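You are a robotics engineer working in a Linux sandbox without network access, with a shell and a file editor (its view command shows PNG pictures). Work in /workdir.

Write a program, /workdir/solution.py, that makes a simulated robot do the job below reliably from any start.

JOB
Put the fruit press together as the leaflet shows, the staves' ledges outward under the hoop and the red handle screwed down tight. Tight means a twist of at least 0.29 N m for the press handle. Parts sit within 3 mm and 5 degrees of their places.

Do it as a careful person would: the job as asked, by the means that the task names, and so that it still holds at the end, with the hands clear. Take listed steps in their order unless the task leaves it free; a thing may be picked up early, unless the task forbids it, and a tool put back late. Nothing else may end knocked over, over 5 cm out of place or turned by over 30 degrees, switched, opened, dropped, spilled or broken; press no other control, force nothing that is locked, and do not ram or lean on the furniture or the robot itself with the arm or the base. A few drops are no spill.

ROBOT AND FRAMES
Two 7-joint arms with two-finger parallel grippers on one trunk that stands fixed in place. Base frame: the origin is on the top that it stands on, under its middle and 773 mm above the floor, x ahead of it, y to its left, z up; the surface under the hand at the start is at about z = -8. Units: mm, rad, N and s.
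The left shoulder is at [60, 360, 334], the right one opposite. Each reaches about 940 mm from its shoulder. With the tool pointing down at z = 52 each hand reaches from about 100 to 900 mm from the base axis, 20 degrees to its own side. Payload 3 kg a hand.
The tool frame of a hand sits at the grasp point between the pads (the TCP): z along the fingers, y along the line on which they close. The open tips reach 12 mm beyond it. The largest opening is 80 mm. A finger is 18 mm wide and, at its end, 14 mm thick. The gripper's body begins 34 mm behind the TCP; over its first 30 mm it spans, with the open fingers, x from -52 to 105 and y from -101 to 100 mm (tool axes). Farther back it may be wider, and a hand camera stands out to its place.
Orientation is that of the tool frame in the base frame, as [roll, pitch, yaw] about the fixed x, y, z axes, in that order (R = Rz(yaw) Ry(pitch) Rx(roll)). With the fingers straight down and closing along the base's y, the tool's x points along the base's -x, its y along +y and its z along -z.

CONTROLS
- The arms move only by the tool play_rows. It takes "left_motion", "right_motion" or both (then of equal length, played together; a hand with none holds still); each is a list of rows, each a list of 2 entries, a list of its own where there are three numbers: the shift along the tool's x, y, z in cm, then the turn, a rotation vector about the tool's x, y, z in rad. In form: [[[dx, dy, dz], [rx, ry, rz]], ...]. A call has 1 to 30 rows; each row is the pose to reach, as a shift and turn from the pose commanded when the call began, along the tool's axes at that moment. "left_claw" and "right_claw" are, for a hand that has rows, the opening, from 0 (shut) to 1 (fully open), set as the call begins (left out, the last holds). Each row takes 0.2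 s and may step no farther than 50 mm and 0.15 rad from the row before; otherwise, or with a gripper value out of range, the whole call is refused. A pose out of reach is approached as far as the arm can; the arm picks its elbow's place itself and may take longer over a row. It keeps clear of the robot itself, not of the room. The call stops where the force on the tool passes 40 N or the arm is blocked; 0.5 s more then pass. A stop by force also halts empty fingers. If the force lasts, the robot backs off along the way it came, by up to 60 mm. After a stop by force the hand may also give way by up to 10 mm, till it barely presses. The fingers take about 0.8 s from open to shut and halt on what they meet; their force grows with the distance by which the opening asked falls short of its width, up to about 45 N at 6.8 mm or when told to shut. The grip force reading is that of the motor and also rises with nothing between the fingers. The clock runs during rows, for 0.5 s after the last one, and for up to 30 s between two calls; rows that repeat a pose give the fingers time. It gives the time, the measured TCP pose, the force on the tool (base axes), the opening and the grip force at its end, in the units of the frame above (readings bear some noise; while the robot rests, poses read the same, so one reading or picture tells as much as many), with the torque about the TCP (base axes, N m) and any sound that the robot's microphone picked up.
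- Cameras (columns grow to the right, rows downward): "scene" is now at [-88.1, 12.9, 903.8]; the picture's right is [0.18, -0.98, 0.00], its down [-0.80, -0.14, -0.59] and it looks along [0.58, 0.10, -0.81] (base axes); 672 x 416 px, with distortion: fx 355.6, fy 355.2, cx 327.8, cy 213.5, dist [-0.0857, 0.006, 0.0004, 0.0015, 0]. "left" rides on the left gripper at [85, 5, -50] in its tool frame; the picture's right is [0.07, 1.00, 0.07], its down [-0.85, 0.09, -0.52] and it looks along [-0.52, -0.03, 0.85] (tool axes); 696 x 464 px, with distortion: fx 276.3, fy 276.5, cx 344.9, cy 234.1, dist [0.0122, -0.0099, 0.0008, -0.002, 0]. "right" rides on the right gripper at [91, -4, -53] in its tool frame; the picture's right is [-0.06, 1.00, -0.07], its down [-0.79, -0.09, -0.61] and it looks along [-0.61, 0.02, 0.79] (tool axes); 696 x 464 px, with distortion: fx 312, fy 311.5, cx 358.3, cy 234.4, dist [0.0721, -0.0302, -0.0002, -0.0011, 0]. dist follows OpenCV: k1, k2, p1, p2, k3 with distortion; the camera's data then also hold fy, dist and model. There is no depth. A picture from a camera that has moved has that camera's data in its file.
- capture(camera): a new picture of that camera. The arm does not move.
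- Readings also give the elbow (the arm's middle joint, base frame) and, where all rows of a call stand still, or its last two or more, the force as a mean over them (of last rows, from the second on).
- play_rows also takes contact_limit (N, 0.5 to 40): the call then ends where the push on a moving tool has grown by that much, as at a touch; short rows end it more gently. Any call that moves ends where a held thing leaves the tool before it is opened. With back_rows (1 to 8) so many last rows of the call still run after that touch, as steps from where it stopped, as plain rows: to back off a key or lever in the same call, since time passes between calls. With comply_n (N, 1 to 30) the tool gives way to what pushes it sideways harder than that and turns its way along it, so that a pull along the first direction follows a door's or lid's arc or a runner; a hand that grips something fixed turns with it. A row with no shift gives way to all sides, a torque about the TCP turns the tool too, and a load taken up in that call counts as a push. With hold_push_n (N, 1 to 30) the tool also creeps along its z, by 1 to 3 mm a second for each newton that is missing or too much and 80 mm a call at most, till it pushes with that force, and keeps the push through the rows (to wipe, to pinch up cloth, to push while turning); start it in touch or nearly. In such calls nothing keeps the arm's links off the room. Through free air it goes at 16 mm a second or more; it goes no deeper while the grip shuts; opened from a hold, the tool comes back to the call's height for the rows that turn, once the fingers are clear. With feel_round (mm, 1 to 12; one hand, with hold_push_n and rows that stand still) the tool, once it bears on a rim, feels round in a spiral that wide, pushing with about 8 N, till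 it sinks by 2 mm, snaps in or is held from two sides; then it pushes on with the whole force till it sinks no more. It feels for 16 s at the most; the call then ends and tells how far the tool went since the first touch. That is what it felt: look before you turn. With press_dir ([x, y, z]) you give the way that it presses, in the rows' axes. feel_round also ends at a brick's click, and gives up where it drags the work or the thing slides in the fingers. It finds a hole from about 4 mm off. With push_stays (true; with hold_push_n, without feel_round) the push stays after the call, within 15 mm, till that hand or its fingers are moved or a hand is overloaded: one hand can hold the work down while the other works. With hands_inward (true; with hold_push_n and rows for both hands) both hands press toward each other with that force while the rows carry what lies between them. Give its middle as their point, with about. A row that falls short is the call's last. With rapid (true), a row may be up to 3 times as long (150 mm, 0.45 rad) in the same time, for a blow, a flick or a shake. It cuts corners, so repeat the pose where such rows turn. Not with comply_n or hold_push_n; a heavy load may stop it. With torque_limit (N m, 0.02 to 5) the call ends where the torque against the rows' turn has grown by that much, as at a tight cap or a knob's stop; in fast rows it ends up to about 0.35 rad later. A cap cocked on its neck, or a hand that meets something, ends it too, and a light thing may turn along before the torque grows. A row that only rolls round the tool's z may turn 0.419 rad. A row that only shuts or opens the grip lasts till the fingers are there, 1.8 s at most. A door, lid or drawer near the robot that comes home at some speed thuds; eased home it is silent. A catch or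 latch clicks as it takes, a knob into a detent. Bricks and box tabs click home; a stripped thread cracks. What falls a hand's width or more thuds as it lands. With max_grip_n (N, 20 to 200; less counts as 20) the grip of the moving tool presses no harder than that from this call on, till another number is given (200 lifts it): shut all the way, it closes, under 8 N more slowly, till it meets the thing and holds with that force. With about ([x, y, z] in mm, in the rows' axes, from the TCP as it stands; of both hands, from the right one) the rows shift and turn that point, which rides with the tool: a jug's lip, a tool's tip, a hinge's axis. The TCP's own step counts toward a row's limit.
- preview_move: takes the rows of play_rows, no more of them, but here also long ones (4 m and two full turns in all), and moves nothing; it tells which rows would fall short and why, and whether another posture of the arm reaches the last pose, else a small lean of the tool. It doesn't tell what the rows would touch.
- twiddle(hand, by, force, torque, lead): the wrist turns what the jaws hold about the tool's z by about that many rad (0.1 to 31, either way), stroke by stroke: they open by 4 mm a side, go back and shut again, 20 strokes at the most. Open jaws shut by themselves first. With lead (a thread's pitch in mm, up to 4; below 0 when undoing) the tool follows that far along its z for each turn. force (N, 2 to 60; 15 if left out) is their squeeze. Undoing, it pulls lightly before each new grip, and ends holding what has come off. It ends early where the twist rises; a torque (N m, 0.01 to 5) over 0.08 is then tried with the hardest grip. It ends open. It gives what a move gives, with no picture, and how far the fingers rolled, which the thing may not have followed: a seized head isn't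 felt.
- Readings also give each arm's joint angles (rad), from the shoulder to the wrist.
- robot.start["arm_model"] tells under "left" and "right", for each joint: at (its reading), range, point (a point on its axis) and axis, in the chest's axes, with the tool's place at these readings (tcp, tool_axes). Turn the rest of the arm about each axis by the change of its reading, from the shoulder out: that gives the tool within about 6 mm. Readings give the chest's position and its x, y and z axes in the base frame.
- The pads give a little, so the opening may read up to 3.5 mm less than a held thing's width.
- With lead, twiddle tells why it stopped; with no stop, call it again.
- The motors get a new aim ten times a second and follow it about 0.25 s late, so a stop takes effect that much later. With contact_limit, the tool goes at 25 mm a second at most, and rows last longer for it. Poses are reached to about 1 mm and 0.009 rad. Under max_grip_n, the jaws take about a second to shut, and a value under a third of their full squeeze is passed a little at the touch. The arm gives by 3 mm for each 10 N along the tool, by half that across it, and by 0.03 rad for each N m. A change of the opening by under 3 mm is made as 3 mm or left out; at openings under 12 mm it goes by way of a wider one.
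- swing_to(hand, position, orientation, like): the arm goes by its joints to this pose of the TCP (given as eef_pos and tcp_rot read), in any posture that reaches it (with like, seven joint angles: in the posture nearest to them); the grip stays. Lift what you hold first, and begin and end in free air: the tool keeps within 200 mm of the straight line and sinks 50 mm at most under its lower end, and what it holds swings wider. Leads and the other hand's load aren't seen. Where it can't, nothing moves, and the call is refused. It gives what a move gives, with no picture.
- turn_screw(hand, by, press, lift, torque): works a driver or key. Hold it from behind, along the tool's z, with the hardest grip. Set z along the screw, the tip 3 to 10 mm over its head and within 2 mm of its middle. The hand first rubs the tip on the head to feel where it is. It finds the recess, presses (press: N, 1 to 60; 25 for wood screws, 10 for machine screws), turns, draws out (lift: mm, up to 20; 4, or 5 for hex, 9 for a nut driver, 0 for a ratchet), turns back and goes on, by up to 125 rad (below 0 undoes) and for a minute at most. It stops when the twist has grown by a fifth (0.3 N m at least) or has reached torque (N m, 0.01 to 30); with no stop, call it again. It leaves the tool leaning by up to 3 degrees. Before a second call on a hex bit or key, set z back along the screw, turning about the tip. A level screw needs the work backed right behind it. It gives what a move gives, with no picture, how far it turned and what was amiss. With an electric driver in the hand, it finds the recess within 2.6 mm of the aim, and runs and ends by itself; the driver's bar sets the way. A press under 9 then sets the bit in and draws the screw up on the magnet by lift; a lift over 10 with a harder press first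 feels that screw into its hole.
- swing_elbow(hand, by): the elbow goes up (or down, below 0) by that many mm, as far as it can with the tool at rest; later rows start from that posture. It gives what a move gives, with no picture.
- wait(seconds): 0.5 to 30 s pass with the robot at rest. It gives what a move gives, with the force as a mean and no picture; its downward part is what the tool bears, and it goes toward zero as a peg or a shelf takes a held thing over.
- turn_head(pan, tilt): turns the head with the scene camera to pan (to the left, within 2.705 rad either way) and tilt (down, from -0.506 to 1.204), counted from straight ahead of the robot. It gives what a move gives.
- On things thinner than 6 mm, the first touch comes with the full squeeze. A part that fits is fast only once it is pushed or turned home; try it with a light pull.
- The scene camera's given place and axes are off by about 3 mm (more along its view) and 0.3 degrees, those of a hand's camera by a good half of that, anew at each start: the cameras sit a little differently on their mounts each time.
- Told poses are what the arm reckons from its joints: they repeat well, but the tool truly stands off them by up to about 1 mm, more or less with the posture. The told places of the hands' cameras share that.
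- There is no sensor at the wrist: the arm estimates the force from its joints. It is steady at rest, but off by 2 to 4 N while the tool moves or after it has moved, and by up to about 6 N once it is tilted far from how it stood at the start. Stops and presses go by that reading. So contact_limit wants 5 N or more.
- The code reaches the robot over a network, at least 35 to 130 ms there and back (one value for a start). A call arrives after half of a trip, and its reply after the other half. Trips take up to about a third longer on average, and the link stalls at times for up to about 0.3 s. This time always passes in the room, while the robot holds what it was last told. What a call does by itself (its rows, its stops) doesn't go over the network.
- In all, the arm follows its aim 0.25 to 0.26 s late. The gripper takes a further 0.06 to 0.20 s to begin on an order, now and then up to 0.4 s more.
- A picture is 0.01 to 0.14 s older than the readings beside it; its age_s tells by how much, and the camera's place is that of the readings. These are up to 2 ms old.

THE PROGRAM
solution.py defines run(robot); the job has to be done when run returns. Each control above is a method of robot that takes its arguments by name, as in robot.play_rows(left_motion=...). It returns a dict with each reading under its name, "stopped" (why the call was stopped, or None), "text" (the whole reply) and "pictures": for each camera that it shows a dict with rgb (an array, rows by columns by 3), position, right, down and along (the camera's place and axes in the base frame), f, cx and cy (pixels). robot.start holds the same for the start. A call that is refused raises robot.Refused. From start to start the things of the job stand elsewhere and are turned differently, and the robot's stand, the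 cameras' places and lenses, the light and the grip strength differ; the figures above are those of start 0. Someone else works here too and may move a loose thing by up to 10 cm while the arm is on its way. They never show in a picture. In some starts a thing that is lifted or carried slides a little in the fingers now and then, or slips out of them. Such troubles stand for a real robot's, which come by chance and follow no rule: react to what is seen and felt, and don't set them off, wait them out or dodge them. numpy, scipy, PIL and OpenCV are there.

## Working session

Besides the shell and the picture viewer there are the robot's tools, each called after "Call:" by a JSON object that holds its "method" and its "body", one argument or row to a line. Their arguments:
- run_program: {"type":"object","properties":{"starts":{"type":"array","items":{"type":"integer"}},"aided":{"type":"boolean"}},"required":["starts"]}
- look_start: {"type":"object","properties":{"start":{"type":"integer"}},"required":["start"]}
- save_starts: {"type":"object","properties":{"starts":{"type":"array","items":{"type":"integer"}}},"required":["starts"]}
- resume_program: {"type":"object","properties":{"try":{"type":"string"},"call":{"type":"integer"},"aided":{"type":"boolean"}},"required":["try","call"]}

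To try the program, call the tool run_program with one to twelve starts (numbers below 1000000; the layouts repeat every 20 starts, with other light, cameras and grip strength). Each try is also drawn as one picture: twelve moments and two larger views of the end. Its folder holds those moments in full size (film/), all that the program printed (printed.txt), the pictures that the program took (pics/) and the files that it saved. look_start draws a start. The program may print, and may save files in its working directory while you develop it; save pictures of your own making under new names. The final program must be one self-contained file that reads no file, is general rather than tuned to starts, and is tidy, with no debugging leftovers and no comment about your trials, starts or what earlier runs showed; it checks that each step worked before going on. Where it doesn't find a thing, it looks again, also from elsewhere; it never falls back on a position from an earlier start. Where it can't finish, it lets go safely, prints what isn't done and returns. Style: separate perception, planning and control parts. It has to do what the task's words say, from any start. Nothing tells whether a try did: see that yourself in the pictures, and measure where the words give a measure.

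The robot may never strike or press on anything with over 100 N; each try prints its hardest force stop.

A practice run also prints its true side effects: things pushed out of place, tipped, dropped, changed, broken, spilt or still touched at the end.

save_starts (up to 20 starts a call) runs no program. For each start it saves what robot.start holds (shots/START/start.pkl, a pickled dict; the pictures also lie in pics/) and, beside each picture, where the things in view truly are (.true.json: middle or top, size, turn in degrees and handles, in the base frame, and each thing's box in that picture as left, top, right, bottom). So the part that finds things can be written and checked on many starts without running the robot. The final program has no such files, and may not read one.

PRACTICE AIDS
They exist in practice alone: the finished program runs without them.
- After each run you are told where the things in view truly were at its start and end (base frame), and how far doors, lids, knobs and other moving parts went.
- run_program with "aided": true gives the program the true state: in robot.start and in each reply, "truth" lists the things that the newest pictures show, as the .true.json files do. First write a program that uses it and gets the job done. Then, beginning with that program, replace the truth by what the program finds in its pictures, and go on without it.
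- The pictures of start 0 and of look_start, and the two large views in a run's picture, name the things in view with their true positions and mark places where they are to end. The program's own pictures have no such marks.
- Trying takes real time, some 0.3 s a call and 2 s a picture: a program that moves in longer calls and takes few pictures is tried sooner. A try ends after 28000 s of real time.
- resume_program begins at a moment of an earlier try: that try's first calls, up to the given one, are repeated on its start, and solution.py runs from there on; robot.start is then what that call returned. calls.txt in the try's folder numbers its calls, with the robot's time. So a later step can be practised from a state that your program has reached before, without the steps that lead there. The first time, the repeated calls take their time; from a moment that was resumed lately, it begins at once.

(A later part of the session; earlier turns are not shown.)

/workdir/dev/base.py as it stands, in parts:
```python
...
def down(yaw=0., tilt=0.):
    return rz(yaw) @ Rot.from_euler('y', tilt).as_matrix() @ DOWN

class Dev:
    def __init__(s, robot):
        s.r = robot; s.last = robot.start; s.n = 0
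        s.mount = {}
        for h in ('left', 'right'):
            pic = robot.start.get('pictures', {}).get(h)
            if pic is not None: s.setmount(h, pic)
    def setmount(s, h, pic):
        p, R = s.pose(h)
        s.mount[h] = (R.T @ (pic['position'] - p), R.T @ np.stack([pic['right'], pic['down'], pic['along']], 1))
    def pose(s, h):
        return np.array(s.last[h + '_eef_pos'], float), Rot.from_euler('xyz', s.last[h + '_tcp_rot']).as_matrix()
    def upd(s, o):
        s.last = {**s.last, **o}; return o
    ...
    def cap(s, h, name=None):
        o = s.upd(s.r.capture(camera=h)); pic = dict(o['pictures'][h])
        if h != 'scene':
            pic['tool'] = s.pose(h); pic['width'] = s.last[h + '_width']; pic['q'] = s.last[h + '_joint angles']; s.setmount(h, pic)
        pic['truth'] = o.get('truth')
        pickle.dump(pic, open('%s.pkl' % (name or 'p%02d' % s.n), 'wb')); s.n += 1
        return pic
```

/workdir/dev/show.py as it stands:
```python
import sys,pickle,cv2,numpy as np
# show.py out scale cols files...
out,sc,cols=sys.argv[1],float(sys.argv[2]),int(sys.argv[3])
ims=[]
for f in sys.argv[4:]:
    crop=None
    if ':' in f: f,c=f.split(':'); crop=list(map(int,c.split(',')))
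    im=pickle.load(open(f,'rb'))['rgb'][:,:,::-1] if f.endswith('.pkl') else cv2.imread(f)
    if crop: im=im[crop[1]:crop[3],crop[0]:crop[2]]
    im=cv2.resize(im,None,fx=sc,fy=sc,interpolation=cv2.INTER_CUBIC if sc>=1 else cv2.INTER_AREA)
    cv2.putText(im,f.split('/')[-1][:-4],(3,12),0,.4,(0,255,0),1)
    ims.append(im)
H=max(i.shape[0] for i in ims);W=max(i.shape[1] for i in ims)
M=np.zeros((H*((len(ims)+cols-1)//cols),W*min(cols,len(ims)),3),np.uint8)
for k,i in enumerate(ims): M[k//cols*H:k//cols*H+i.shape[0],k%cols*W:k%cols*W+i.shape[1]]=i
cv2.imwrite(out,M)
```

View /workdir/v/a.png

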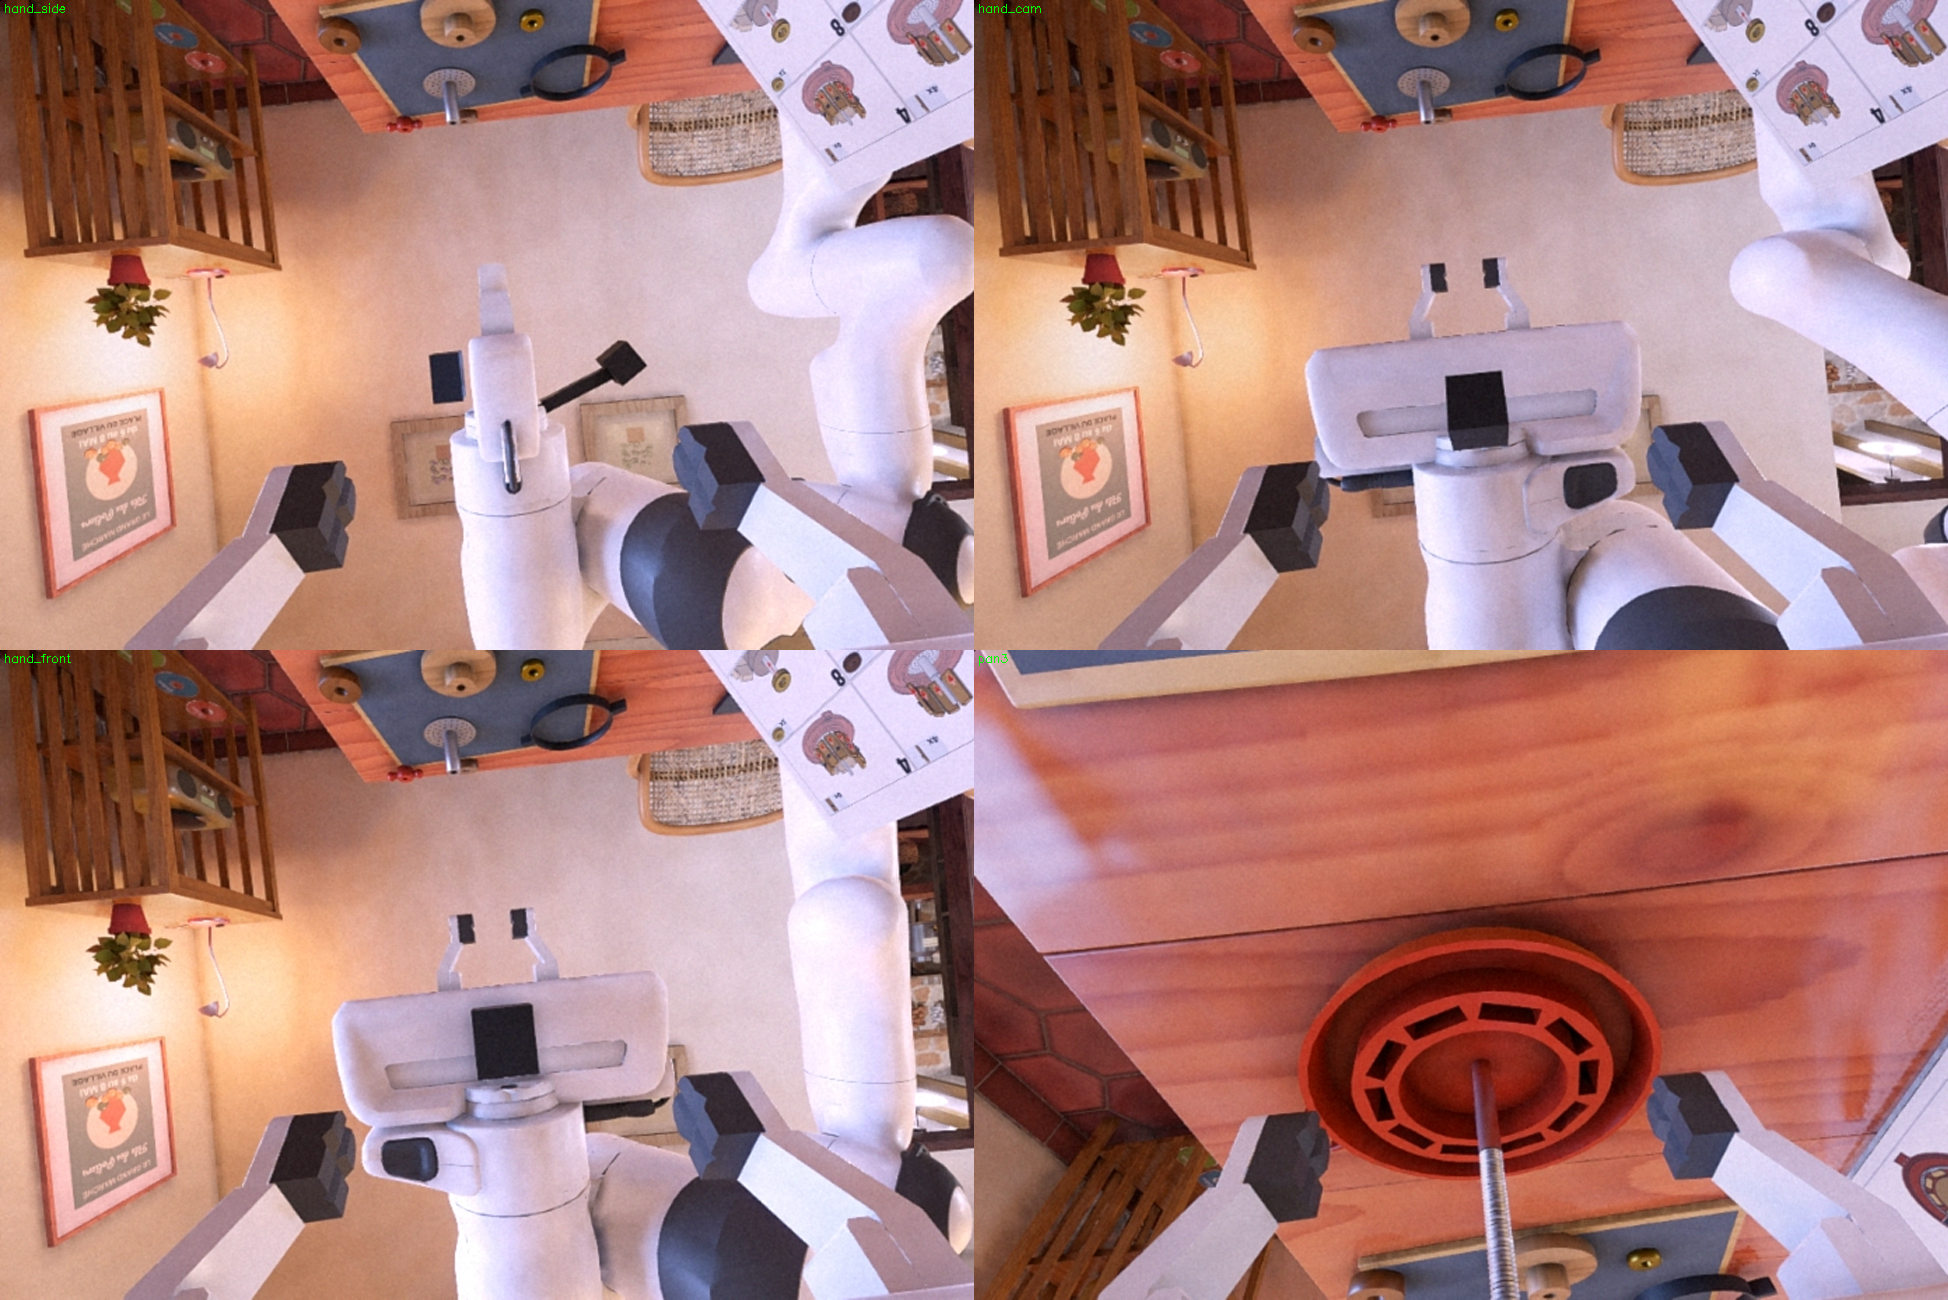

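View /workdir/v/b.png

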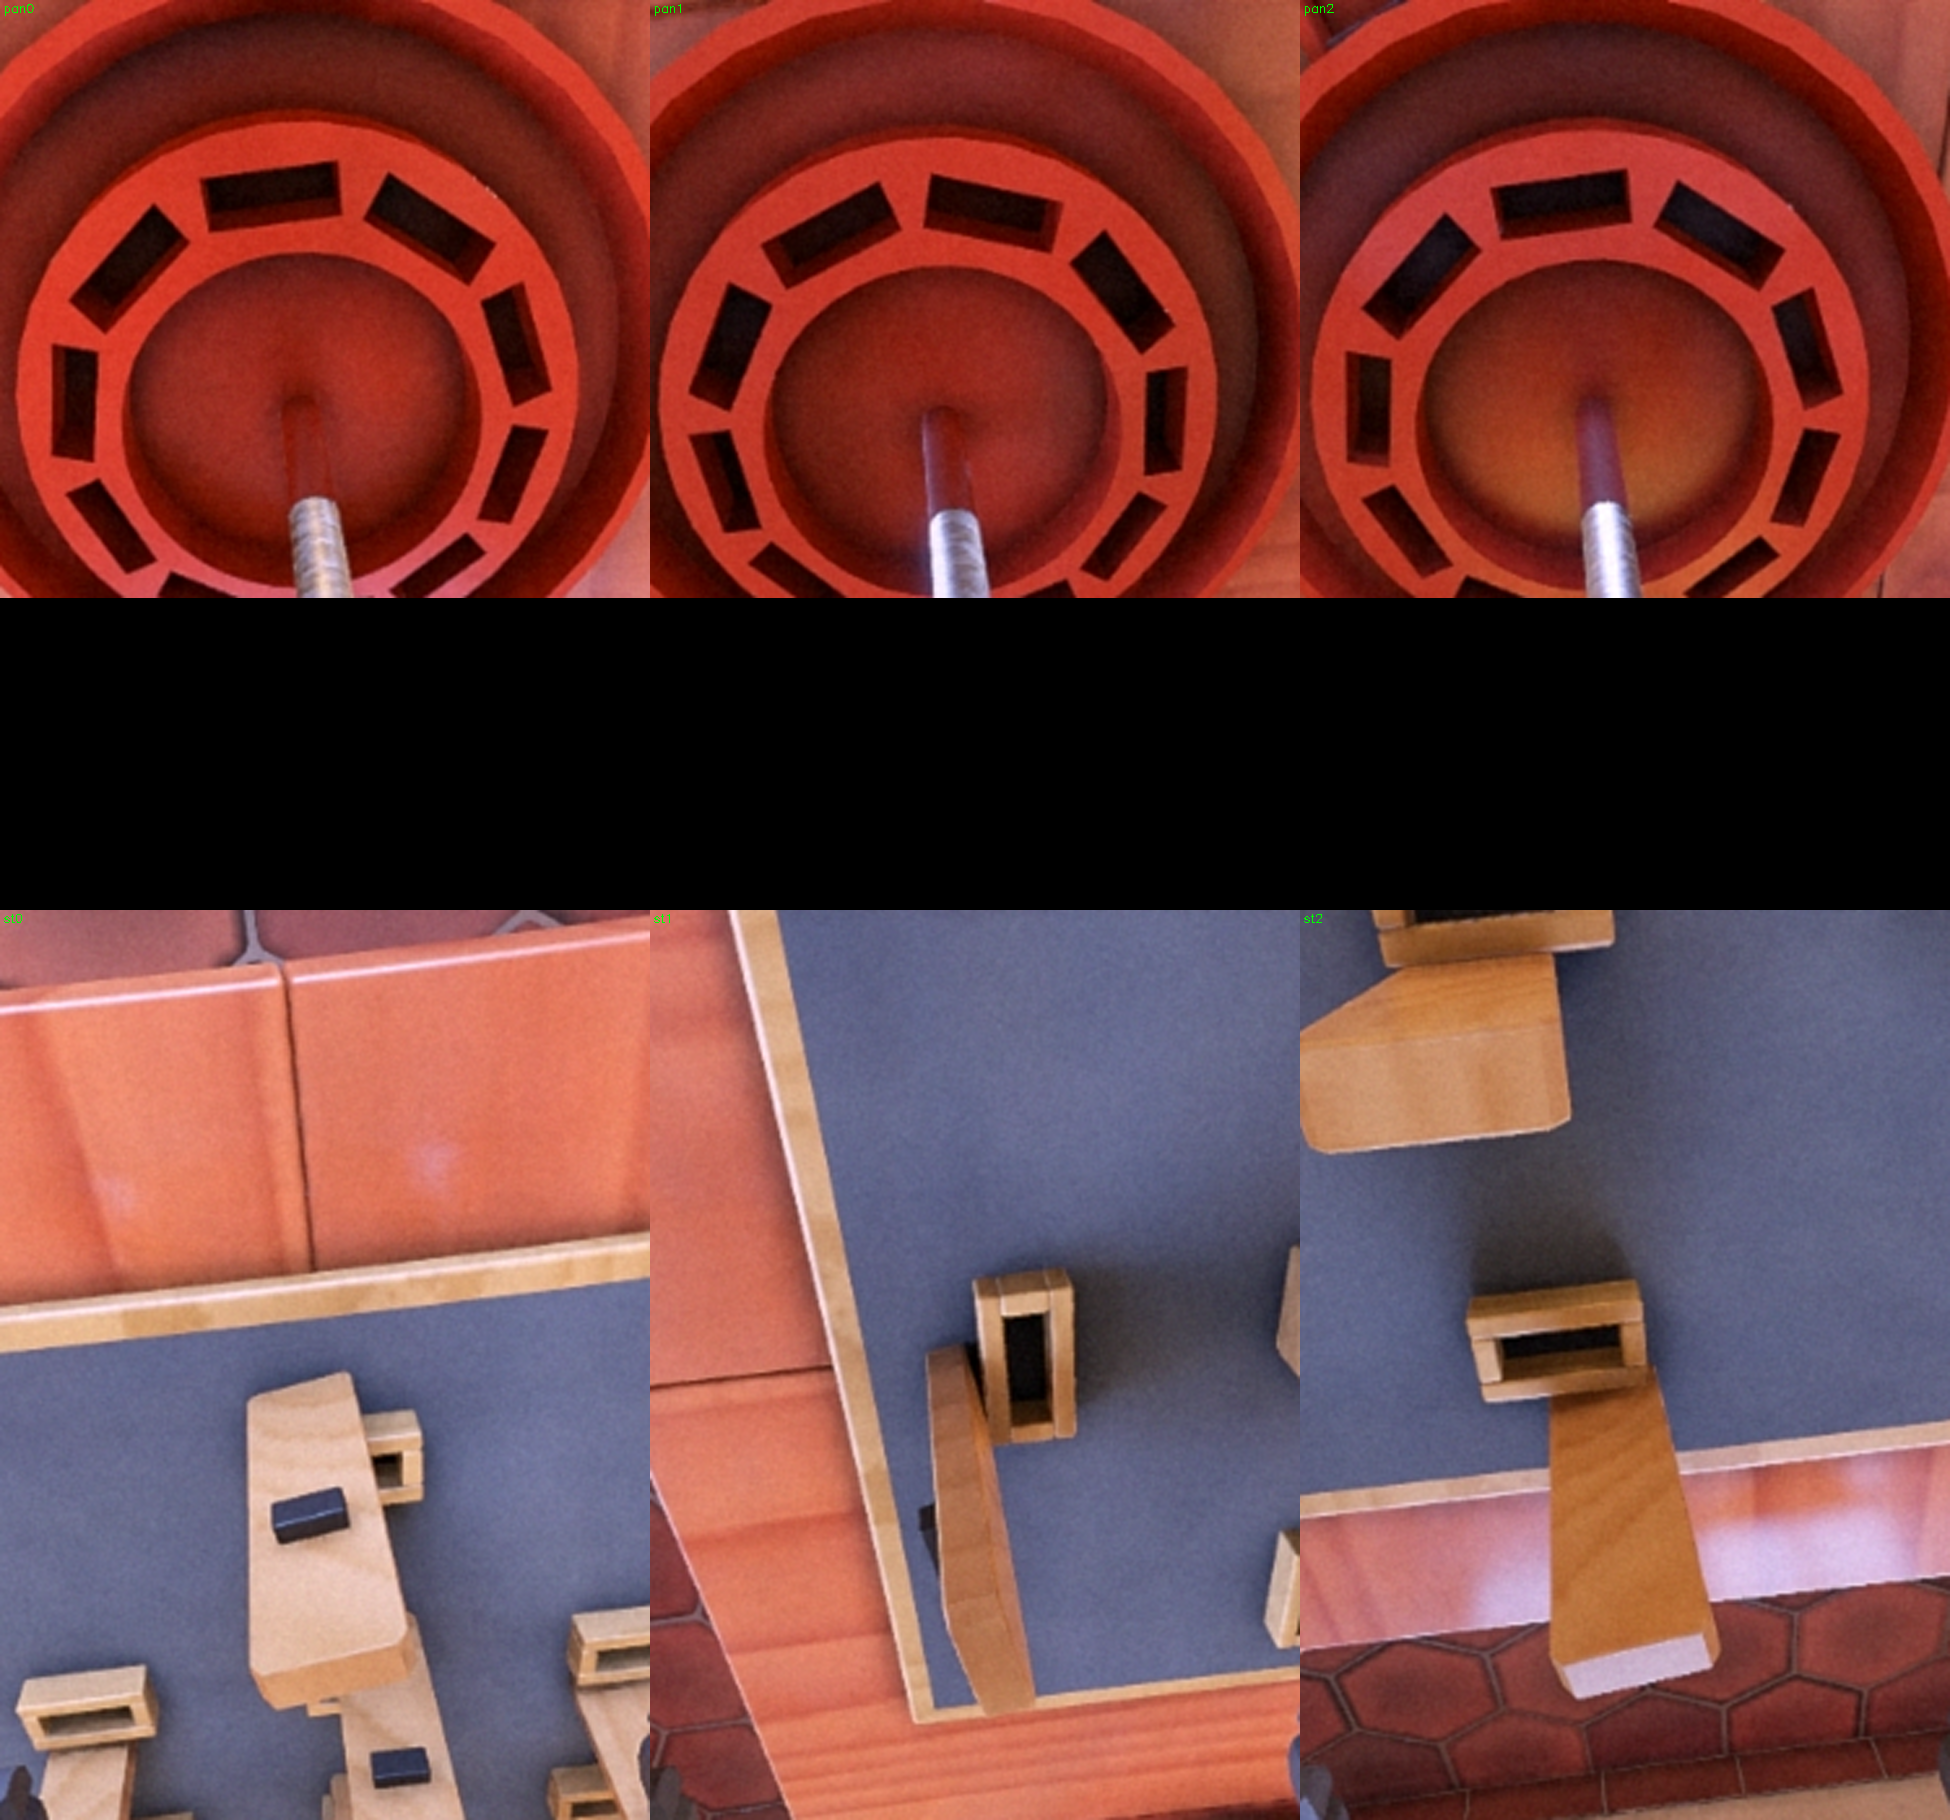

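```bash
cd /workdir; cat > dev/vis.py <<'EOF'
import numpy as np, cv2, pickle
from scipy.spatial.transform import Rotation as Rot
from scipy.optimize import least_squares
def rz(a): return Rot.from_euler('z', a).as_matrix()
class View:
    def __init__(s, pic, fix=np.zeros(6)):
        if isinstance(pic,str): pic=pickle.load(open(pic,'rb'))
        s.pic=pic; s.rgb=pic['rgb']; s.img=cv2.GaussianBlur(s.rgb.astype(np.float32),(0,0),0.7)
        s.p0=np.array(pic['position'],float); s.R0=Rot.from_matrix(np.stack([pic['right'],pic['down'],pic['along']],1)).as_matrix()
        s.f=np.array([pic['f'],pic['fy']]); s.c=np.array([pic['cx'],pic['cy']]); s.dist=np.array(pic['dist'],float)
        s.set(fix)
    def set(s,fix):
        s.p=s.p0+s.R0@fix[:3]; s.R=s.R0@Rot.from_rotvec(fix[3:]).as_matrix()
    def proj(s,P):
        q=(np.asarray(P,float)-s.p)@s.R; z=np.maximum(q[...,2],1); x=q[...,0]/z; y=q[...,1]/z
        k1,k2,p1,p2,k3=s.dist; r=np.minimum(x*x+y*y,2.6); g=1+r*(k1+r*(k2+r*k3))
        return np.stack([x*g+2*p1*x*y+p2*(r+2*x*x),y*g+p1*(r+2*y*y)+2*p2*x*y],-1)*s.f+s.c
    def ray(s,px):
        K=np.array([[s.f[0],0,s.c[0]],[0,s.f[1],s.c[1]],[0,0,1]])
        n=cv2.undistortPoints(np.array(px,float).reshape(-1,1,2),K,s.dist).reshape(-1,2)
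        d=np.c_[n,np.ones(len(n))]@s.R.T; return d/np.linalg.norm(d,axis=1)[:,None]
    def at(s,px,z):
        d=s.ray(px); return s.p+d*((z-s.p[2])/d[:,2])[:,None]
    def sample(s,px,img=None):
        px=px.astype(np.float32); return cv2.remap(s.img if img is None else img,px[...,0],px[...,1],cv2.INTER_CUBIC,borderMode=cv2.BORDER_REPLICATE)
    def plane(s,o,u,v,ru,rv,res,grid=10):
        a,b=np.meshgrid(np.arange(ru[0],ru[1],res),np.arange(rv[1],rv[0],-res))
        P=np.array(o,float)+a[...,None]*np.array(u,float)+b[...,None]*np.array(v,float)
        im=s.sample(s.proj(P),s.rgb)[:,:,::-1].copy(); ov=im.copy()
        if grid:
            for t in range(int(np.ceil(ru[0]/grid))*grid,int(ru[1]),grid):
                x=int(round((t-ru[0])/res)); ov[:,x]=(0,255,0); cv2.putText(im,str(t),(x+1,10),0,.33,(0,255,255),1); cv2.putText(ov,str(t),(x+1,10),0,.33,(0,255,255),1)
            for t in range(int(np.floor(rv[0]/grid)+1)*grid,int(rv[1]),grid):
                y=int(round((rv[1]-t)/res)); ov[y]=(0,255,0); cv2.putText(im,str(t),(1,y-1),0,.33,(0,255,255),1); cv2.putText(ov,str(t),(1,y-1),0,.33,(0,255,255),1)
        return cv2.addWeighted(im,.65,ov,.35,0)
def edges(v,P,N,T,reach,w=None):
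    # P points, N outward hint, T tangents
    a=v.proj(P); t=v.proj(P+T*.1)-a; t/=np.linalg.norm(t,axis=1)[:,None]+1e-9
    n=np.c_[t[:,1],-t[:,0]]; n*=np.sign(((v.proj(P+N*.1)-a)*n).sum(1))[:,None]
    o=np.arange(-reach-1,reach+1.01,.5)
    S=sum(v.sample(a[:,None]+n[:,None]*o[None,:,None]+k*t[:,None]) for k in(-1,0,1))/3
    G=S[:,2:]-S[:,:-2]; o=o[1:-1]
    g=np.linalg.norm(G,axis=2) if w is None else G@np.array(w,np.float32)
    i=np.argmax((g*np.exp(-.5*(o/reach)**2))[:,1:-1]*((g[:,1:-1]>=g[:,2:])&(g[:,1:-1]>=g[:,:-2])),1)+1; k=np.arange(len(a))
    den=g[k,i-1]-2*g[k,i]+g[k,i+1]; d=o[i]+.5*np.clip(.5*(g[k,i-1]-g[k,i+1])/np.minimum(den,-1e-6),-1,1)
    h,wd=v.rgb.shape[:2]
    ok=(g[k,i]>3)&(a[:,0]>4)&(a[:,1]>4)&(a[:,0]<wd-5)&(a[:,1]<h-5)&(i>1)
    return a+n*d[:,None],n,ok
def circ(c,r,n=60):
    a=np.arange(n)*2*np.pi/n; N=np.c_[np.cos(a),np.sin(a),0*a]
    return np.array(c)+r*N,N,np.c_[-N[:,1],N[:,0],0*a]
def draw(v,pts,sc=3,crop=None,cols=[(0,255,0),(255,255,0),(255,0,255),(0,255,255)]):
    im=cv2.resize(v.rgb[:,:,::-1],None,fx=sc,fy=sc,interpolation=cv2.INTER_CUBIC)
    for P,c in zip(pts,cols*20):
        for p in (v.proj(P) if P.shape[-1]==3 else P):
            if np.abs(p).max()<3000: cv2.circle(im,tuple(np.round(((p+.5)*sc-.5)*16).astype(int).tolist()),14,c,-1,cv2.LINE_AA,4)
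    if crop: im=im[int(crop[1]*sc):int(crop[3]*sc),int(crop[0]*sc):int(crop[2]*sc)]
    return im
EOF
cat > dev/m1.py <<'EOF'
from vis import *
np.set_printoptions(precision=3,suppress=True,linewidth=150)
V=[View(f'../runs/004_start0/pan{k}.pkl') for k in range(4)]+[View('../runs/003_start0/p03.pkl'),View(pickle.load(open('../shots/0/start.pkl','rb'))['pictures']['right'])]
def model(x):
    cx,cy,z,yaw,ri,ro,hw,r1,r2=x[:9]; P=[];N=[];T=[]
    for k in range(10):
        R=rz(yaw+k*np.pi/5)
        for t in np.linspace(-.75,.75,5):
            P+=[R@[ri,t*hw,0],R@[ro,t*hw,0]];N+=[-R[:,0],R[:,0]];T+=[R[:,1]]*2
        for t in (.35,.65):
            r=ri+t*(ro-ri);P+=[R@[r,hw,0],R@[r,-hw,0]];N+=[R[:,1],-R[:,1]];T+=[R[:,0]]*2
    a=circ([0,0,0],r1,40);b=circ([0,0,0],r2,60)
    return np.r_[P,a[0],b[0]]+[cx,cy,z],np.r_[N,a[1],-b[1]],np.r_[T,a[2],b[2]]
cv2.imwrite('../v/a.png',np.hstack([v.plane([566,47,14],[1,0,0],[0,1,0],(-90,100),(-90,90),.3) for v in V[:3]]))
x=np.r_[566,47,14,np.radians(3),41.5,50.5,12.5,38.5,56,np.zeros(6)]
for reach in (7,5,3,2,2):
    E=[]
    for v in V: v.set(x[9:]); E.append(edges(v,*model(x),reach,[1,0,0]))
    def res(x):
        P=model(x)[0]; r=[]
        for v,(e,n,ok) in zip(V,E): v.set(x[9:]); r.append(((v.proj(P)-e)*n).sum(1)[ok])
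        return np.r_[np.concatenate(r),x[9:12]/2*.5,x[12:]/.003*.5]
    s=least_squares(res,x,loss='cauchy',f_scale=.5); x=s.x; print(x,np.degrees(x[3]),np.median(abs(s.fun)))
np.save('fix0r.npy',x[9:])
for v,(e,n,ok) in zip(V,E):
    v.set(x[9:])
    s=least_squares(lambda d:((v.proj(model(x+np.r_[d,np.zeros(11)])[0])-e)*n).sum(1)[ok],np.zeros(4),loss='cauchy',f_scale=.5); print(s.x,np.median(abs(s.fun)))
v=V[4]; d=x[:3]-v.p; d[2]=0; d/=np.linalg.norm(d); u=np.cross(d,[0,0,1])
v2=V[5]; d=x[:3]-v2.p; d[2]=0; d/=np.linalg.norm(d); u2=np.cross(d,[0,0,1])
h=View('../runs/004_start0/hand_side.pkl',x[9:]);h2=View('../runs/004_start0/hand_front.pkl',x[9:])
cv2.imwrite('../v/b.png',np.hstack([v.plane([x[0],x[1],-8],u,[0,0,1],(-20,20),(0,160),.2),v2.plane([x[0],x[1],-8],u2,[0,0,1],(-20,20),(0,160),.2),h.plane([519.6,119.5,330.2],[-1,0,0],[0,0,1],(-70,120),(-20,140),.2),h2.plane([519.7,59,330.5],[-1,0,0],[0,0,1],(-50,50),(-20,140),.2)]))
EOF
cd dev; python3 m1.py
```

```text
[565.417  47.638  21.54    0.051  44.158  52.802  12.241  38.928  59.595   0.189   0.503   0.505  -0.004   0.002  -0.003] 2.9120213699457915 0.2540615797996031
[565.421  47.667  20.849   0.05   44.235  52.863  12.254  38.996  59.757   0.286   0.04    0.96   -0.005   0.001  -0.003] 2.849942175097033 0.15070649996129426
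[565.422  47.668  20.768   0.05   44.236  52.862  12.256  38.995  59.76    0.279  -0.011   1.022  -0.005   0.001  -0.003] 2.8480976887672647 0.1414781338647772
[565.422  47.667  20.752   0.05   44.236  52.863  12.255  38.995  59.759   0.28   -0.021   1.035  -0.005   0.001  -0.003] 2.849939241193171 0.1405157572984164
[565.422  47.668  20.74    0.05   44.237  52.863  12.256  38.994  59.761   0.28   -0.027   1.043  -0.005   0.001  -0.003] 2.8487529772852542 0.13924193226528084
[ 0.072 -0.017  0.126 -0.   ] 0.08568007655787512
[-0.028 -0.031 -0.081  0.   ] 0.09598891859724434
[-0.027  0.087 -0.015  0.   ] 0.08096986666790074
[-0.191 -0.175  0.015  0.   ] 0.08369033151533277
[ 0.449 -0.133  0.124  0.001] 0.12087558632373763
[-0.043  0.097  0.02   0.001] 0.08922962165969175
```

View /workdir/v/a.png

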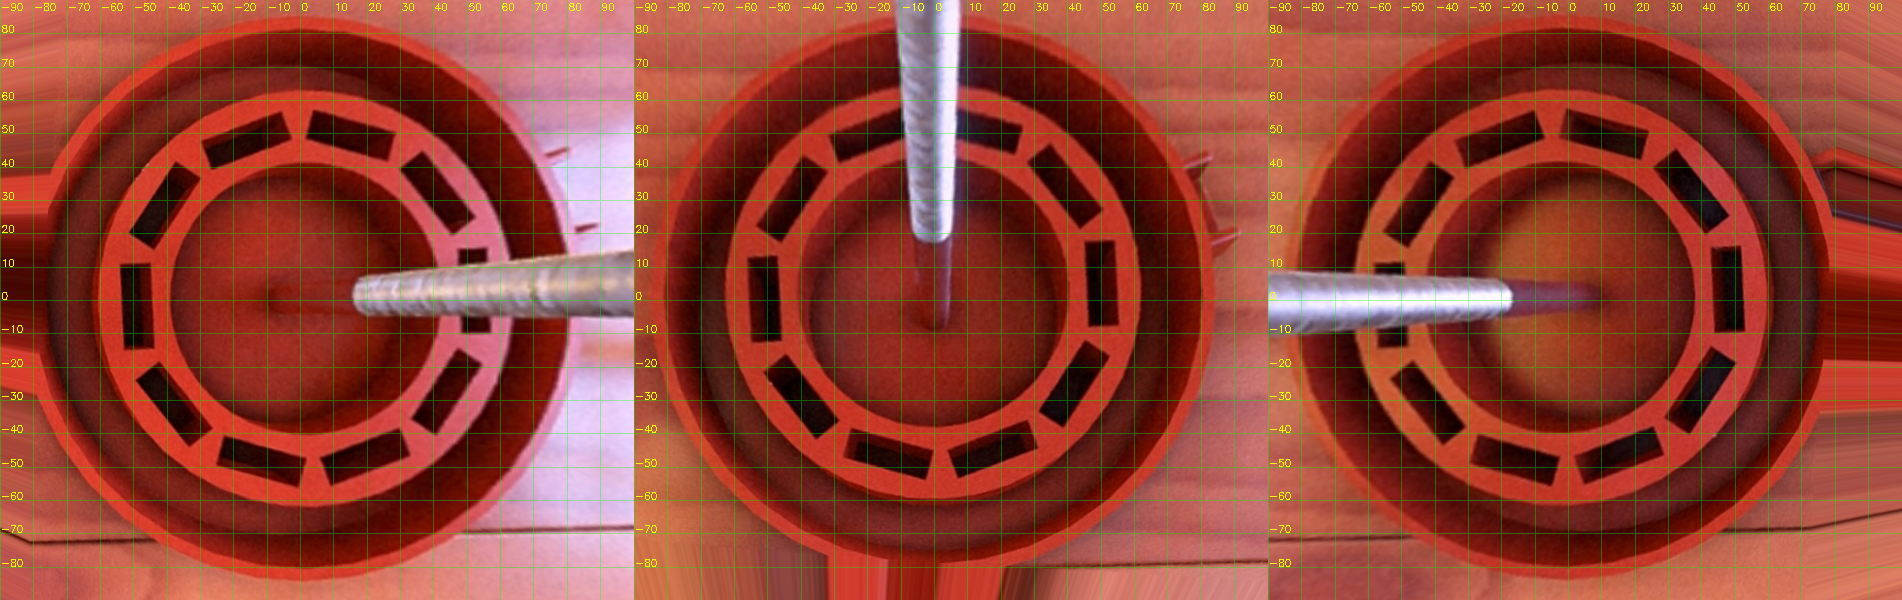

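View /workdir/v/b.png

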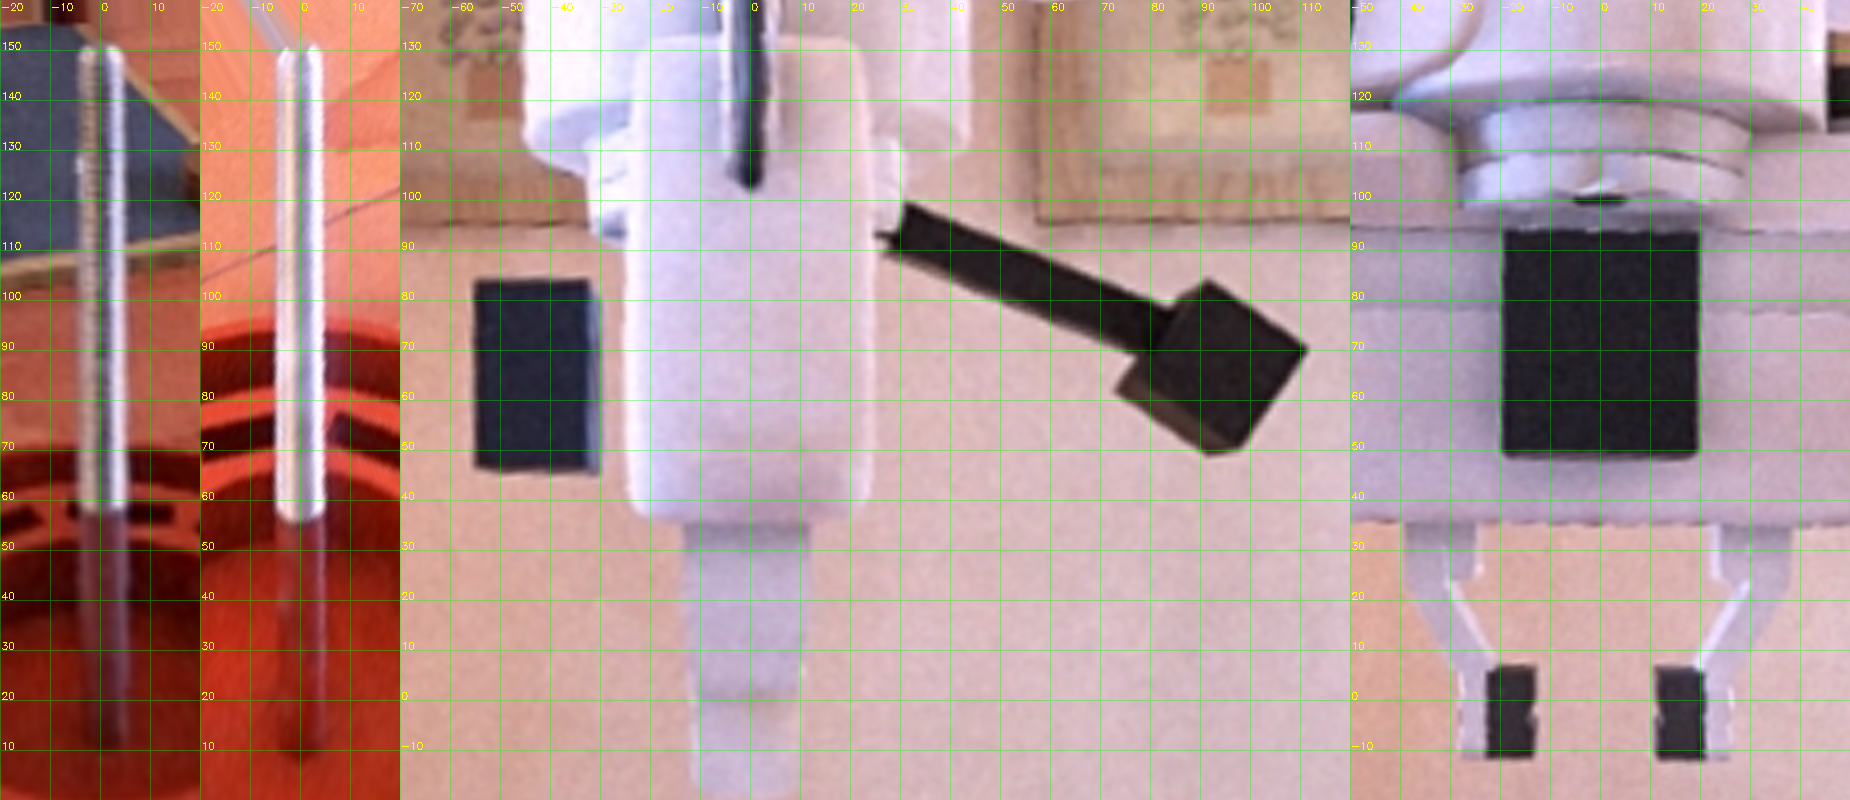

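```bash
cd /workdir; cat > dev/e3.py <<'EOF'
np.set_printoptions(precision=2, suppress=True, linewidth=150)
class D2(Dev):
    def __init__(s, r):
        super().__init__(r); s.cmd = {h: s.pose(h) for h in ('left', 'right')}
    def go(s, h, p, R=None, step=40, claw=None, hold=0, slow=0, **kw):
        p0, R0 = s.cmd[h]; p = np.array(p, float)
        if R is None: R = R0
        d = R0.T @ (p - p0); w = Rot.from_matrix(R0.T @ R).as_rotvec()
        n = int(max(1, np.ceil(np.linalg.norm(d) / step), np.ceil(np.linalg.norm(w) / .14)))
        rows = [[(d * k / n / 10).tolist(), (w * k / n).tolist()] for k in list(range(1, n + 1)) + [n] * hold]
        a = {h + '_motion': rows}
        if claw is not None: a[h + '_claw'] = claw / 80
        o = s.upd(s.r.play_rows(**a, **kw)); s.cmd[h] = (p, R)
        m, M = s.pose(h)
        print('go', p, 'err', m - p, Rot.from_matrix(M @ R.T).as_rotvec() * 1000, 'F', o[h + '_contact_force'], o[h + '_width'], o[h + '_finger_force'], o['clock'], o['stopped'], [k for k in o if k not in s.r.start and 'allow' not in k], list(o['pictures']))
        return o
def run(robot):
    d = D2(robot); h = 'right'
    d.go(h, [600, -200, 200], down(1.5))
    d.go(h, [600, -200, 200], hold=3)
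    d.go(h, [600, -200, 200], hold=8)
    for k in range(1, 7): d.go(h, [600 + .2 * k, -200, 200])
    for k in range(1, 7): d.go(h, [601.2, -200 + .2 * k, 200])
    for k in range(1, 7): d.go(h, [601.2, -198.8, 200 - 3 * k], step=1.5)
    d.go(h, [600, -200, 200])
    R = down(np.radians(191))
    d.go(h, [659, -226.4, 110], R, claw=40)
    d.go(h, [659, -226.4, 86], R, step=10)
    d.cap(h, 'pre')
    d.go(h, [659, -226.4, 86], R, claw=0)
    d.cap(h, 'held0')
    d.go(h, [659, -226.4, 200], R)
    d.cap(h, 'held1')
    a = np.radians(2.85)
    s = np.array([565.42, 47.67, 0]) + rz(a) @ [48.55, 0, 0]
    R = down(a + np.pi)
    d.go(h, s + [0, 0, 200], R)
    d.go(h, s + [0, 0, 125], R)
    d.go(h, s + [0, 0, 112], R, step=4)
    d.cap(h, 'hover')
    o = d.go(h, s + [0, 0, 100], R, step=2, contact_limit=6)
    print(o['text'])
    d.cap(h, 'touch')
    d.go(h, s + [0, 0, 100], R, hold=3)
    d.go(h, s + [0, 0, 103], R, hold=3)
    print(d.last['truth'])
EOF
cat dev/base.py dev/e3.py > solution.py
```

```text
(no output)
```

Call:
{"method": "run_program", "body": {
  "starts": [0],
  "aided": true
}}

```text
start 0: the program ran to its end; ended at 41 s after 37 calls; force stops 0; side effects: press stave is still touched; picture: runs/005_start0/film.png
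truly, at the start (base frame, mm): fruit press pan middle [571.0, 49.0, 67.0], turned 111.0 degrees; press drain plate middle [552.0, 426.0, 28.0], turned -160.0 degrees; press stave middle [409.0, -303.0, 41.0], turned 84.0 degrees; press stave middle [400.0, -226.0, 41.0], turned 93.0 degrees; press stave middle [399.0, -159.0, 41.0], turned 81.0 degrees; press stave middle [477.0, -318.0, 41.0], turned 88.0 degrees; press stave middle [512.0, -237.0, 41.0], turned 86.0 degrees; press stave middle [468.0, -151.0, 41.0], turned 107.0 degrees; press stave middle [556.0, -312.0, 41.0], turned 102.0 degrees; press stave middle [586.0, -241.0, 41.0], turned 92.0 degrees; press stave middle [551.0, -154.0, 41.0], turned 95.0 degrees; press stave middle [661.0, -226.0, 41.0], turned 101.0 degrees; press hoop middle [376.0, 427.0, 6.0], turned -153.0 degrees; pressing plate middle [527.0, 293.0, 13.0], turned 2.0 degrees; round press block middle [666.0, 306.0, 6.0], turned -122.0 degrees; round press block middle [537.0, 525.0, 3.0], turned -147.0 degrees
truly, at the end (base frame, mm): fruit press pan middle [571.0, 49.0, 67.0], turned 111.0 degrees; press drain plate middle [552.0, 426.0, 28.0], turned -160.0 degrees; press stave middle [409.0, -303.0, 41.0], turned 84.0 degrees; press stave middle [400.0, -226.0, 41.0], turned 93.0 degrees; press stave middle [399.0, -159.0, 41.0], turned 81.0 degrees; press stave middle [477.0, -318.0, 41.0], turned 88.0 degrees; press stave middle [512.0, -237.0, 41.0], turned 86.0 degrees; press stave middle [468.0, -151.0, 41.0], turned 107.0 degrees; press stave middle [556.0, -312.0, 41.0], turned 102.0 degrees; press stave middle [586.0, -241.0, 41.0], turned 92.0 degrees; press stave middle [551.0, -154.0, 41.0], turned 95.0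 degrees; press stave middle [616.0, 50.0, 57.0], turned 93.0 degrees; press hoop middle [376.0, 427.0, 6.0], turned -153.0 degrees; pressing plate middle [527.0, 293.0, 13.0], turned 2.0 degrees; round press block middle [666.0, 306.0, 6.0], turned -122.0 degrees; round press block middle [537.0, 525.0, 3.0], turned -147.0 degrees
.  ] [-0.69  1.97 -2.74] F [-0.6, 1.7, -1.2] 23.0 44.8 39.1 None ['left_mean force', 'right_mean force'] []
go [613.91  50.08 103.  ] err [-0.41  0.32 -0.6 ] [-0.69  1.97 -2.74] F [-0.6, 2.2, -1.5] 23.0 44.8 40.5 None ['left_mean force', 'right_mean force'] []
[{'name': 'fruit press pan', 'centre': [571.0, 49.0, 67.0], 'size': [164.0, 175.0, 150.0], 'yaw': 111.0, 'tilt': 0, 'foot_top_z': [-8.0, 142.0]}, {'name': 'press drain plate', 'centre': [552.0, 426.0, 28.0], 'size': [75.0, 75.0, 58.0], 'yaw': -160.0, 'tilt': 0, 'foot_top_z': [-1.0, 57.0]}, {'name': 'press stave', 'centre': [409.0, -303.0, 41.0], 'size': [24.0, 13.0, 84.0], 'yaw': 84.0, 'tilt': 0, 'foot_top_z': [-1.0, 83.0]}, {'name': 'press stave', 'centre': [400.0, -226.0, 41.0], 'size': [24.0, 13.0, 84.0], 'yaw': 93.0, 'tilt': 0, 'foot_top_z': [-1.0, 83.0]}, {'name': 'press stave', 'centre': [399.0, -159.0, 41.0], 'size': [24.0, 13.0, 84.0], 'yaw': 81.0, 'tilt': 0, 'foot_top_z': [-1.0, 83.0]}, {'name': 'press stave', 'centre': [477.0, -318.0, 41.0], 'size': [24.0, 13.0, 84.0], 'yaw': 88.0, 'tilt': 0, 'foot_top_z': [-1.0, 83.0]}, {'name': 'press stave', 'centre': [512.0, -237.0, 41.0], 'size': [24.0, 13.0, 84.0], 'yaw': 86.0, 'tilt': 0, 'foot_top_z': [-1.0, 83.0]}, {'name': 'press stave', 'centre': [468.0, -151.0, 41.0], 'size': [24.0, 13.0, 84.0], 'yaw': 107.0, 'tilt': 0, 'foot_top_z': [-1.0, 83.0]}, {'name': 'press stave', 'centre': [556.0, -312.0, 41.0], 'size': [24.0, 13.0, 84.0], 'yaw':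 102.0, 'tilt': 0, 'foot_top_z': [-1.0, 83.0]}, {'name': 'press stave', 'centre': [586.0, -241.0, 41.0], 'size': [24.0, 13.0, 84.0], 'yaw': 92.0, 'tilt': 0, 'foot_top_z': [-1.0, 83.0]}, {'name': 'press stave', 'centre': [551.0, -154.0, 41.0], 'size': [24.0, 13.0, 84.0], 'yaw': 95.0, 'tilt': 0, 'foot_top_z': [-1.0, 83.0]}, {'name': 'press stave', 'centre': [616.0, 50.0, 57.0], 'size': [24.0, 13.0, 84.0], 'yaw': 93.0, 'tilt': 1, 'foot_top_z': [15.0, 99.0]}, {'name': 'press hoop', 'centre': [376.0, 427.0, 6.0], 'size': [157.0, 117.0, 13.0], 'yaw': -153.0, 'tilt': 0, 'foot_top_z': [-1.0, 12.0]}, {'name': 'pressing plate', 'centre': [527.0, 293.0, 13.0], 'size': [84.0, 84.0, 28.0], 'yaw': 2.0, 'tilt': 0, 'foot_top_z': [-1.0, 27.0]}, {'name': 'round press block', 'centre': [666.0, 306.0, 6.0], 'size': [47.0, 47.0, 13.0], 'yaw': -122.0, 'tilt': 0, 'foot_top_z': [-1.0, 12.0]}, {'name': 'round press block', 'centre': [537.0, 525.0, 3.0], 'size': [47.0, 47.0, 13.0], 'yaw': -147.0, 'tilt': 12, 'foot_top_z': [-10.0, 16.0]}]
```

```bash
cd /workdir; R=runs/005_start0; head -42 $R/printed.txt | cut -c1-220; python3 dev/show.py v/a.png 2.6 5 $R/{pre,held0,held1,hover,touch}.pkl:285,90,435,380
```

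```text
go [ 600. -200.  200.] err [-0.1  0.1 -0.6] [-2.74  3.8   0.59] F [-0.6, 0.7, -1.8] 80.0 0.1 2.9 None [] []
go [ 600. -200.  200.] err [ 0.1  0.1 -0.1] [-2.74  3.8   0.59] F [-0.2, 0.4, -1.4] 80.0 0.2 4.3 None ['left_mean force', 'right_mean force'] []
go [ 600. -200.  200.] err [ 0.1  0.1 -0.1] [-2.74  3.8   0.59] F [-0.3, 0.2, -1.2] 80.0 0.0 6.7 None ['left_mean force', 'right_mean force'] []
go [ 600.2 -200.   200. ] err [-0.1  0.1 -0.1] [-2.74  3.8   0.59] F [-0.4, 0.2, -1.4] 80.0 0.0 7.5 None [] []
go [ 600.4 -200.   200. ] err [-0.3  0.1 -0.1] [-2.74  3.8   0.59] F [-0.2, 0.4, -1.5] 80.0 0.1 8.3 None [] []
go [ 600.6 -200.   200. ] err [-0.5  0.1 -0.1] [-2.74  3.8   0.59] F [-0.4, 0.2, -1.4] 80.0 0.0 9.1 None [] []
go [ 600.8 -200.   200. ] err [ 0.4  0.4 -0.2] [-2.74  3.8   0.59] F [-0.3, 0.1, -1.9] 80.0 0.0 10.0 None [] []
go [ 601. -200.  200.] err [-0.2  0.3 -0.2] [-2.74  3.8   0.59] F [-0.7, 0.2, -1.5] 80.0 0.0 10.8 None [] []
go [ 601.2 -200.   200. ] err [-0.4  0.3 -0.2] [-2.74  3.8   0.59] F [-0.7, 0.4, -1.5] 80.0 0.0 11.6 None [] []
go [ 601.2 -199.8  200. ] err [-0.4  0.1 -0.2] [-2.74  3.8   0.59] F [-0.6, 0.2, -1.6] 80.0 0.0 12.4 None [] []
go [ 601.2 -199.6  200. ] err [-0.4 -0.1 -0.2] [-2.74  3.8   0.59] F [-0.6, 0.3, -1.5] 80.0 0.1 13.2 None [] []
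go [ 601.2 -199.4  200. ] err [-0.4 -0.3 -0.2] [-2.74  3.8   0.59] F [-0.6, 0.4, -1.3] 80.0 0.0 14.1 None [] []
go [ 601.2 -199.2  200. ] err [-0.4 -0.5 -0.2] [-2.74  3.8   0.59] F [-0.7, 0.3, -1.4] 80.0 0.0 14.9 None [] []
go [ 601.2 -199.   200. ] err [-0.6  0.4  0. ] [-2.74  3.8   0.59] F [-0.4, 0.1, -1.2] 80.0 0.0 15.7 None [] []
go [ 601.2 -198.8  200. ] err [-0.7  0.1  0. ] [-2.74  3.8   0.59] F [-0.3, 0.0, -1.2] 80.0 0.0 16.5 None [] []
go [ 601.2 -198.8  197. ] err [0.1 0.3 0.5] [-2.74  3.8   0.59] F [0.1, -0.4, -0.5] 80.0 0.1 17.5 None [] []
go [ 601.2 -198.8  194. ] err [0.  0.2 0.3] [-2.74  3.8   0.59] F [1.2, 1.2, -0.6] 80.0 0.0 18.5 None [] []
go [ 601.2 -198.8  191. ] err [ 0.1  0.4 -0.6] [-2.74  3.8   0.59] F [0.9, 1.9, -0.4] 80.0 0.1 19.5 None [] []
go [ 601.2 -198.8  188. ] err [0.3 0.1 0. ] [-2.74  3.8   0.59] F [0.1, 1.2, 0.5] 80.0 0.1 20.5 None [] []
go [ 601.2 -198.8  185. ] err [ 0.3  0.4 -0.1] [-2.74  3.8   0.59] F [0.5, 1.6, 0.9] 80.0 0.1 21.6 None [] []
go [ 601.2 -198.8  182. ] err [ 0.1  0.5 -0.7] [-2.74  3.8   0.59] F [0.3, 0.9, 0.3] 80.0 0.1 22.6 None [] []
go [ 600. -200.  200.] err [-0.1 -0.5 -0.2] [-2.74  3.8   0.59] F [0.5, 0.3, -0.1] 80.0 0.1 23.4 None [] []
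go [ 659.  -226.4  110. ] err [-0.6 -0.3  0. ] [1.56 0.31 3.01] F [1.0, 1.6, -2.1] 40.0 0.0 26.8 None [] []
go [ 659.  -226.4   86. ] err [0.1 0.6 0. ] [1.56 0.3  0.01] F [-0.5, -0.3, -0.5] 40.0 0.0 28.2 None [] []
go [ 659.  -226.4   86. ] err [0.  0.5 0. ] [1.56 0.3  0.01] F [-0.3, -0.2, -0.6] 23.0 45.4 29.5 None ['left_mean force', 'right_mean force'] []
go [ 659.  -226.4  200. ] err [0.1 0.2 0.2] [1.18 2.27 0.01] F [0.4, 0.4, -1.3] 23.0 45.4 30.8 None [] []
go [613.91  50.08 200.  ] err [-0.01  0.32  0.2 ] [-1.33 -5.08  6.25] F [0.3, -1.2, -0.2] 23.0 45.3 33.2 None [] []
go [613.91  50.08 125.  ] err [-0.71  0.42 -0.3 ] [-0.69  1.97 -2.74] F [0.1, 2.1, 0.0] 23.0 45.3 34.2 None [] []
go [613.91  50.08 112.  ] err [-0.61  0.52  0.1 ] [-0.69  1.97 -2.74] F [0.7, 1.1, 0.2] 23.0 45.5 35.6 None [] []
go [613.91  50.08 100.  ] err [-0.51  0.22 -0.1 ] [-1.74  2.92 -2.74] F [-0.7, 1.5, -1.3] 23.0 44.7 37.5 None [] []
clock: 37.5
left_eef_pos: [593.5, 314.5, 308.3]
left_tcp_rot: [-3.141, 0.0, 3.141]
left_contact_force: [0.7, 0.0, -0.1]
left_torque: [-0.09, 0.16, 0.07]
left_width: 80.0
left_finger_force: 0.0
left_joint angles: [0.07, -0.012, 0.014, 2.147, 0.0, 1.007, 0.084]
left_elbow: [139.1, 352.9, 651.0]
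right_eef_pos: [613.4, 50.3, 99.9]
right_tcp_rot: [3.14, 0.003, 0.047]
right_contact_force: [-0.7, 1.5, -1.3]
```

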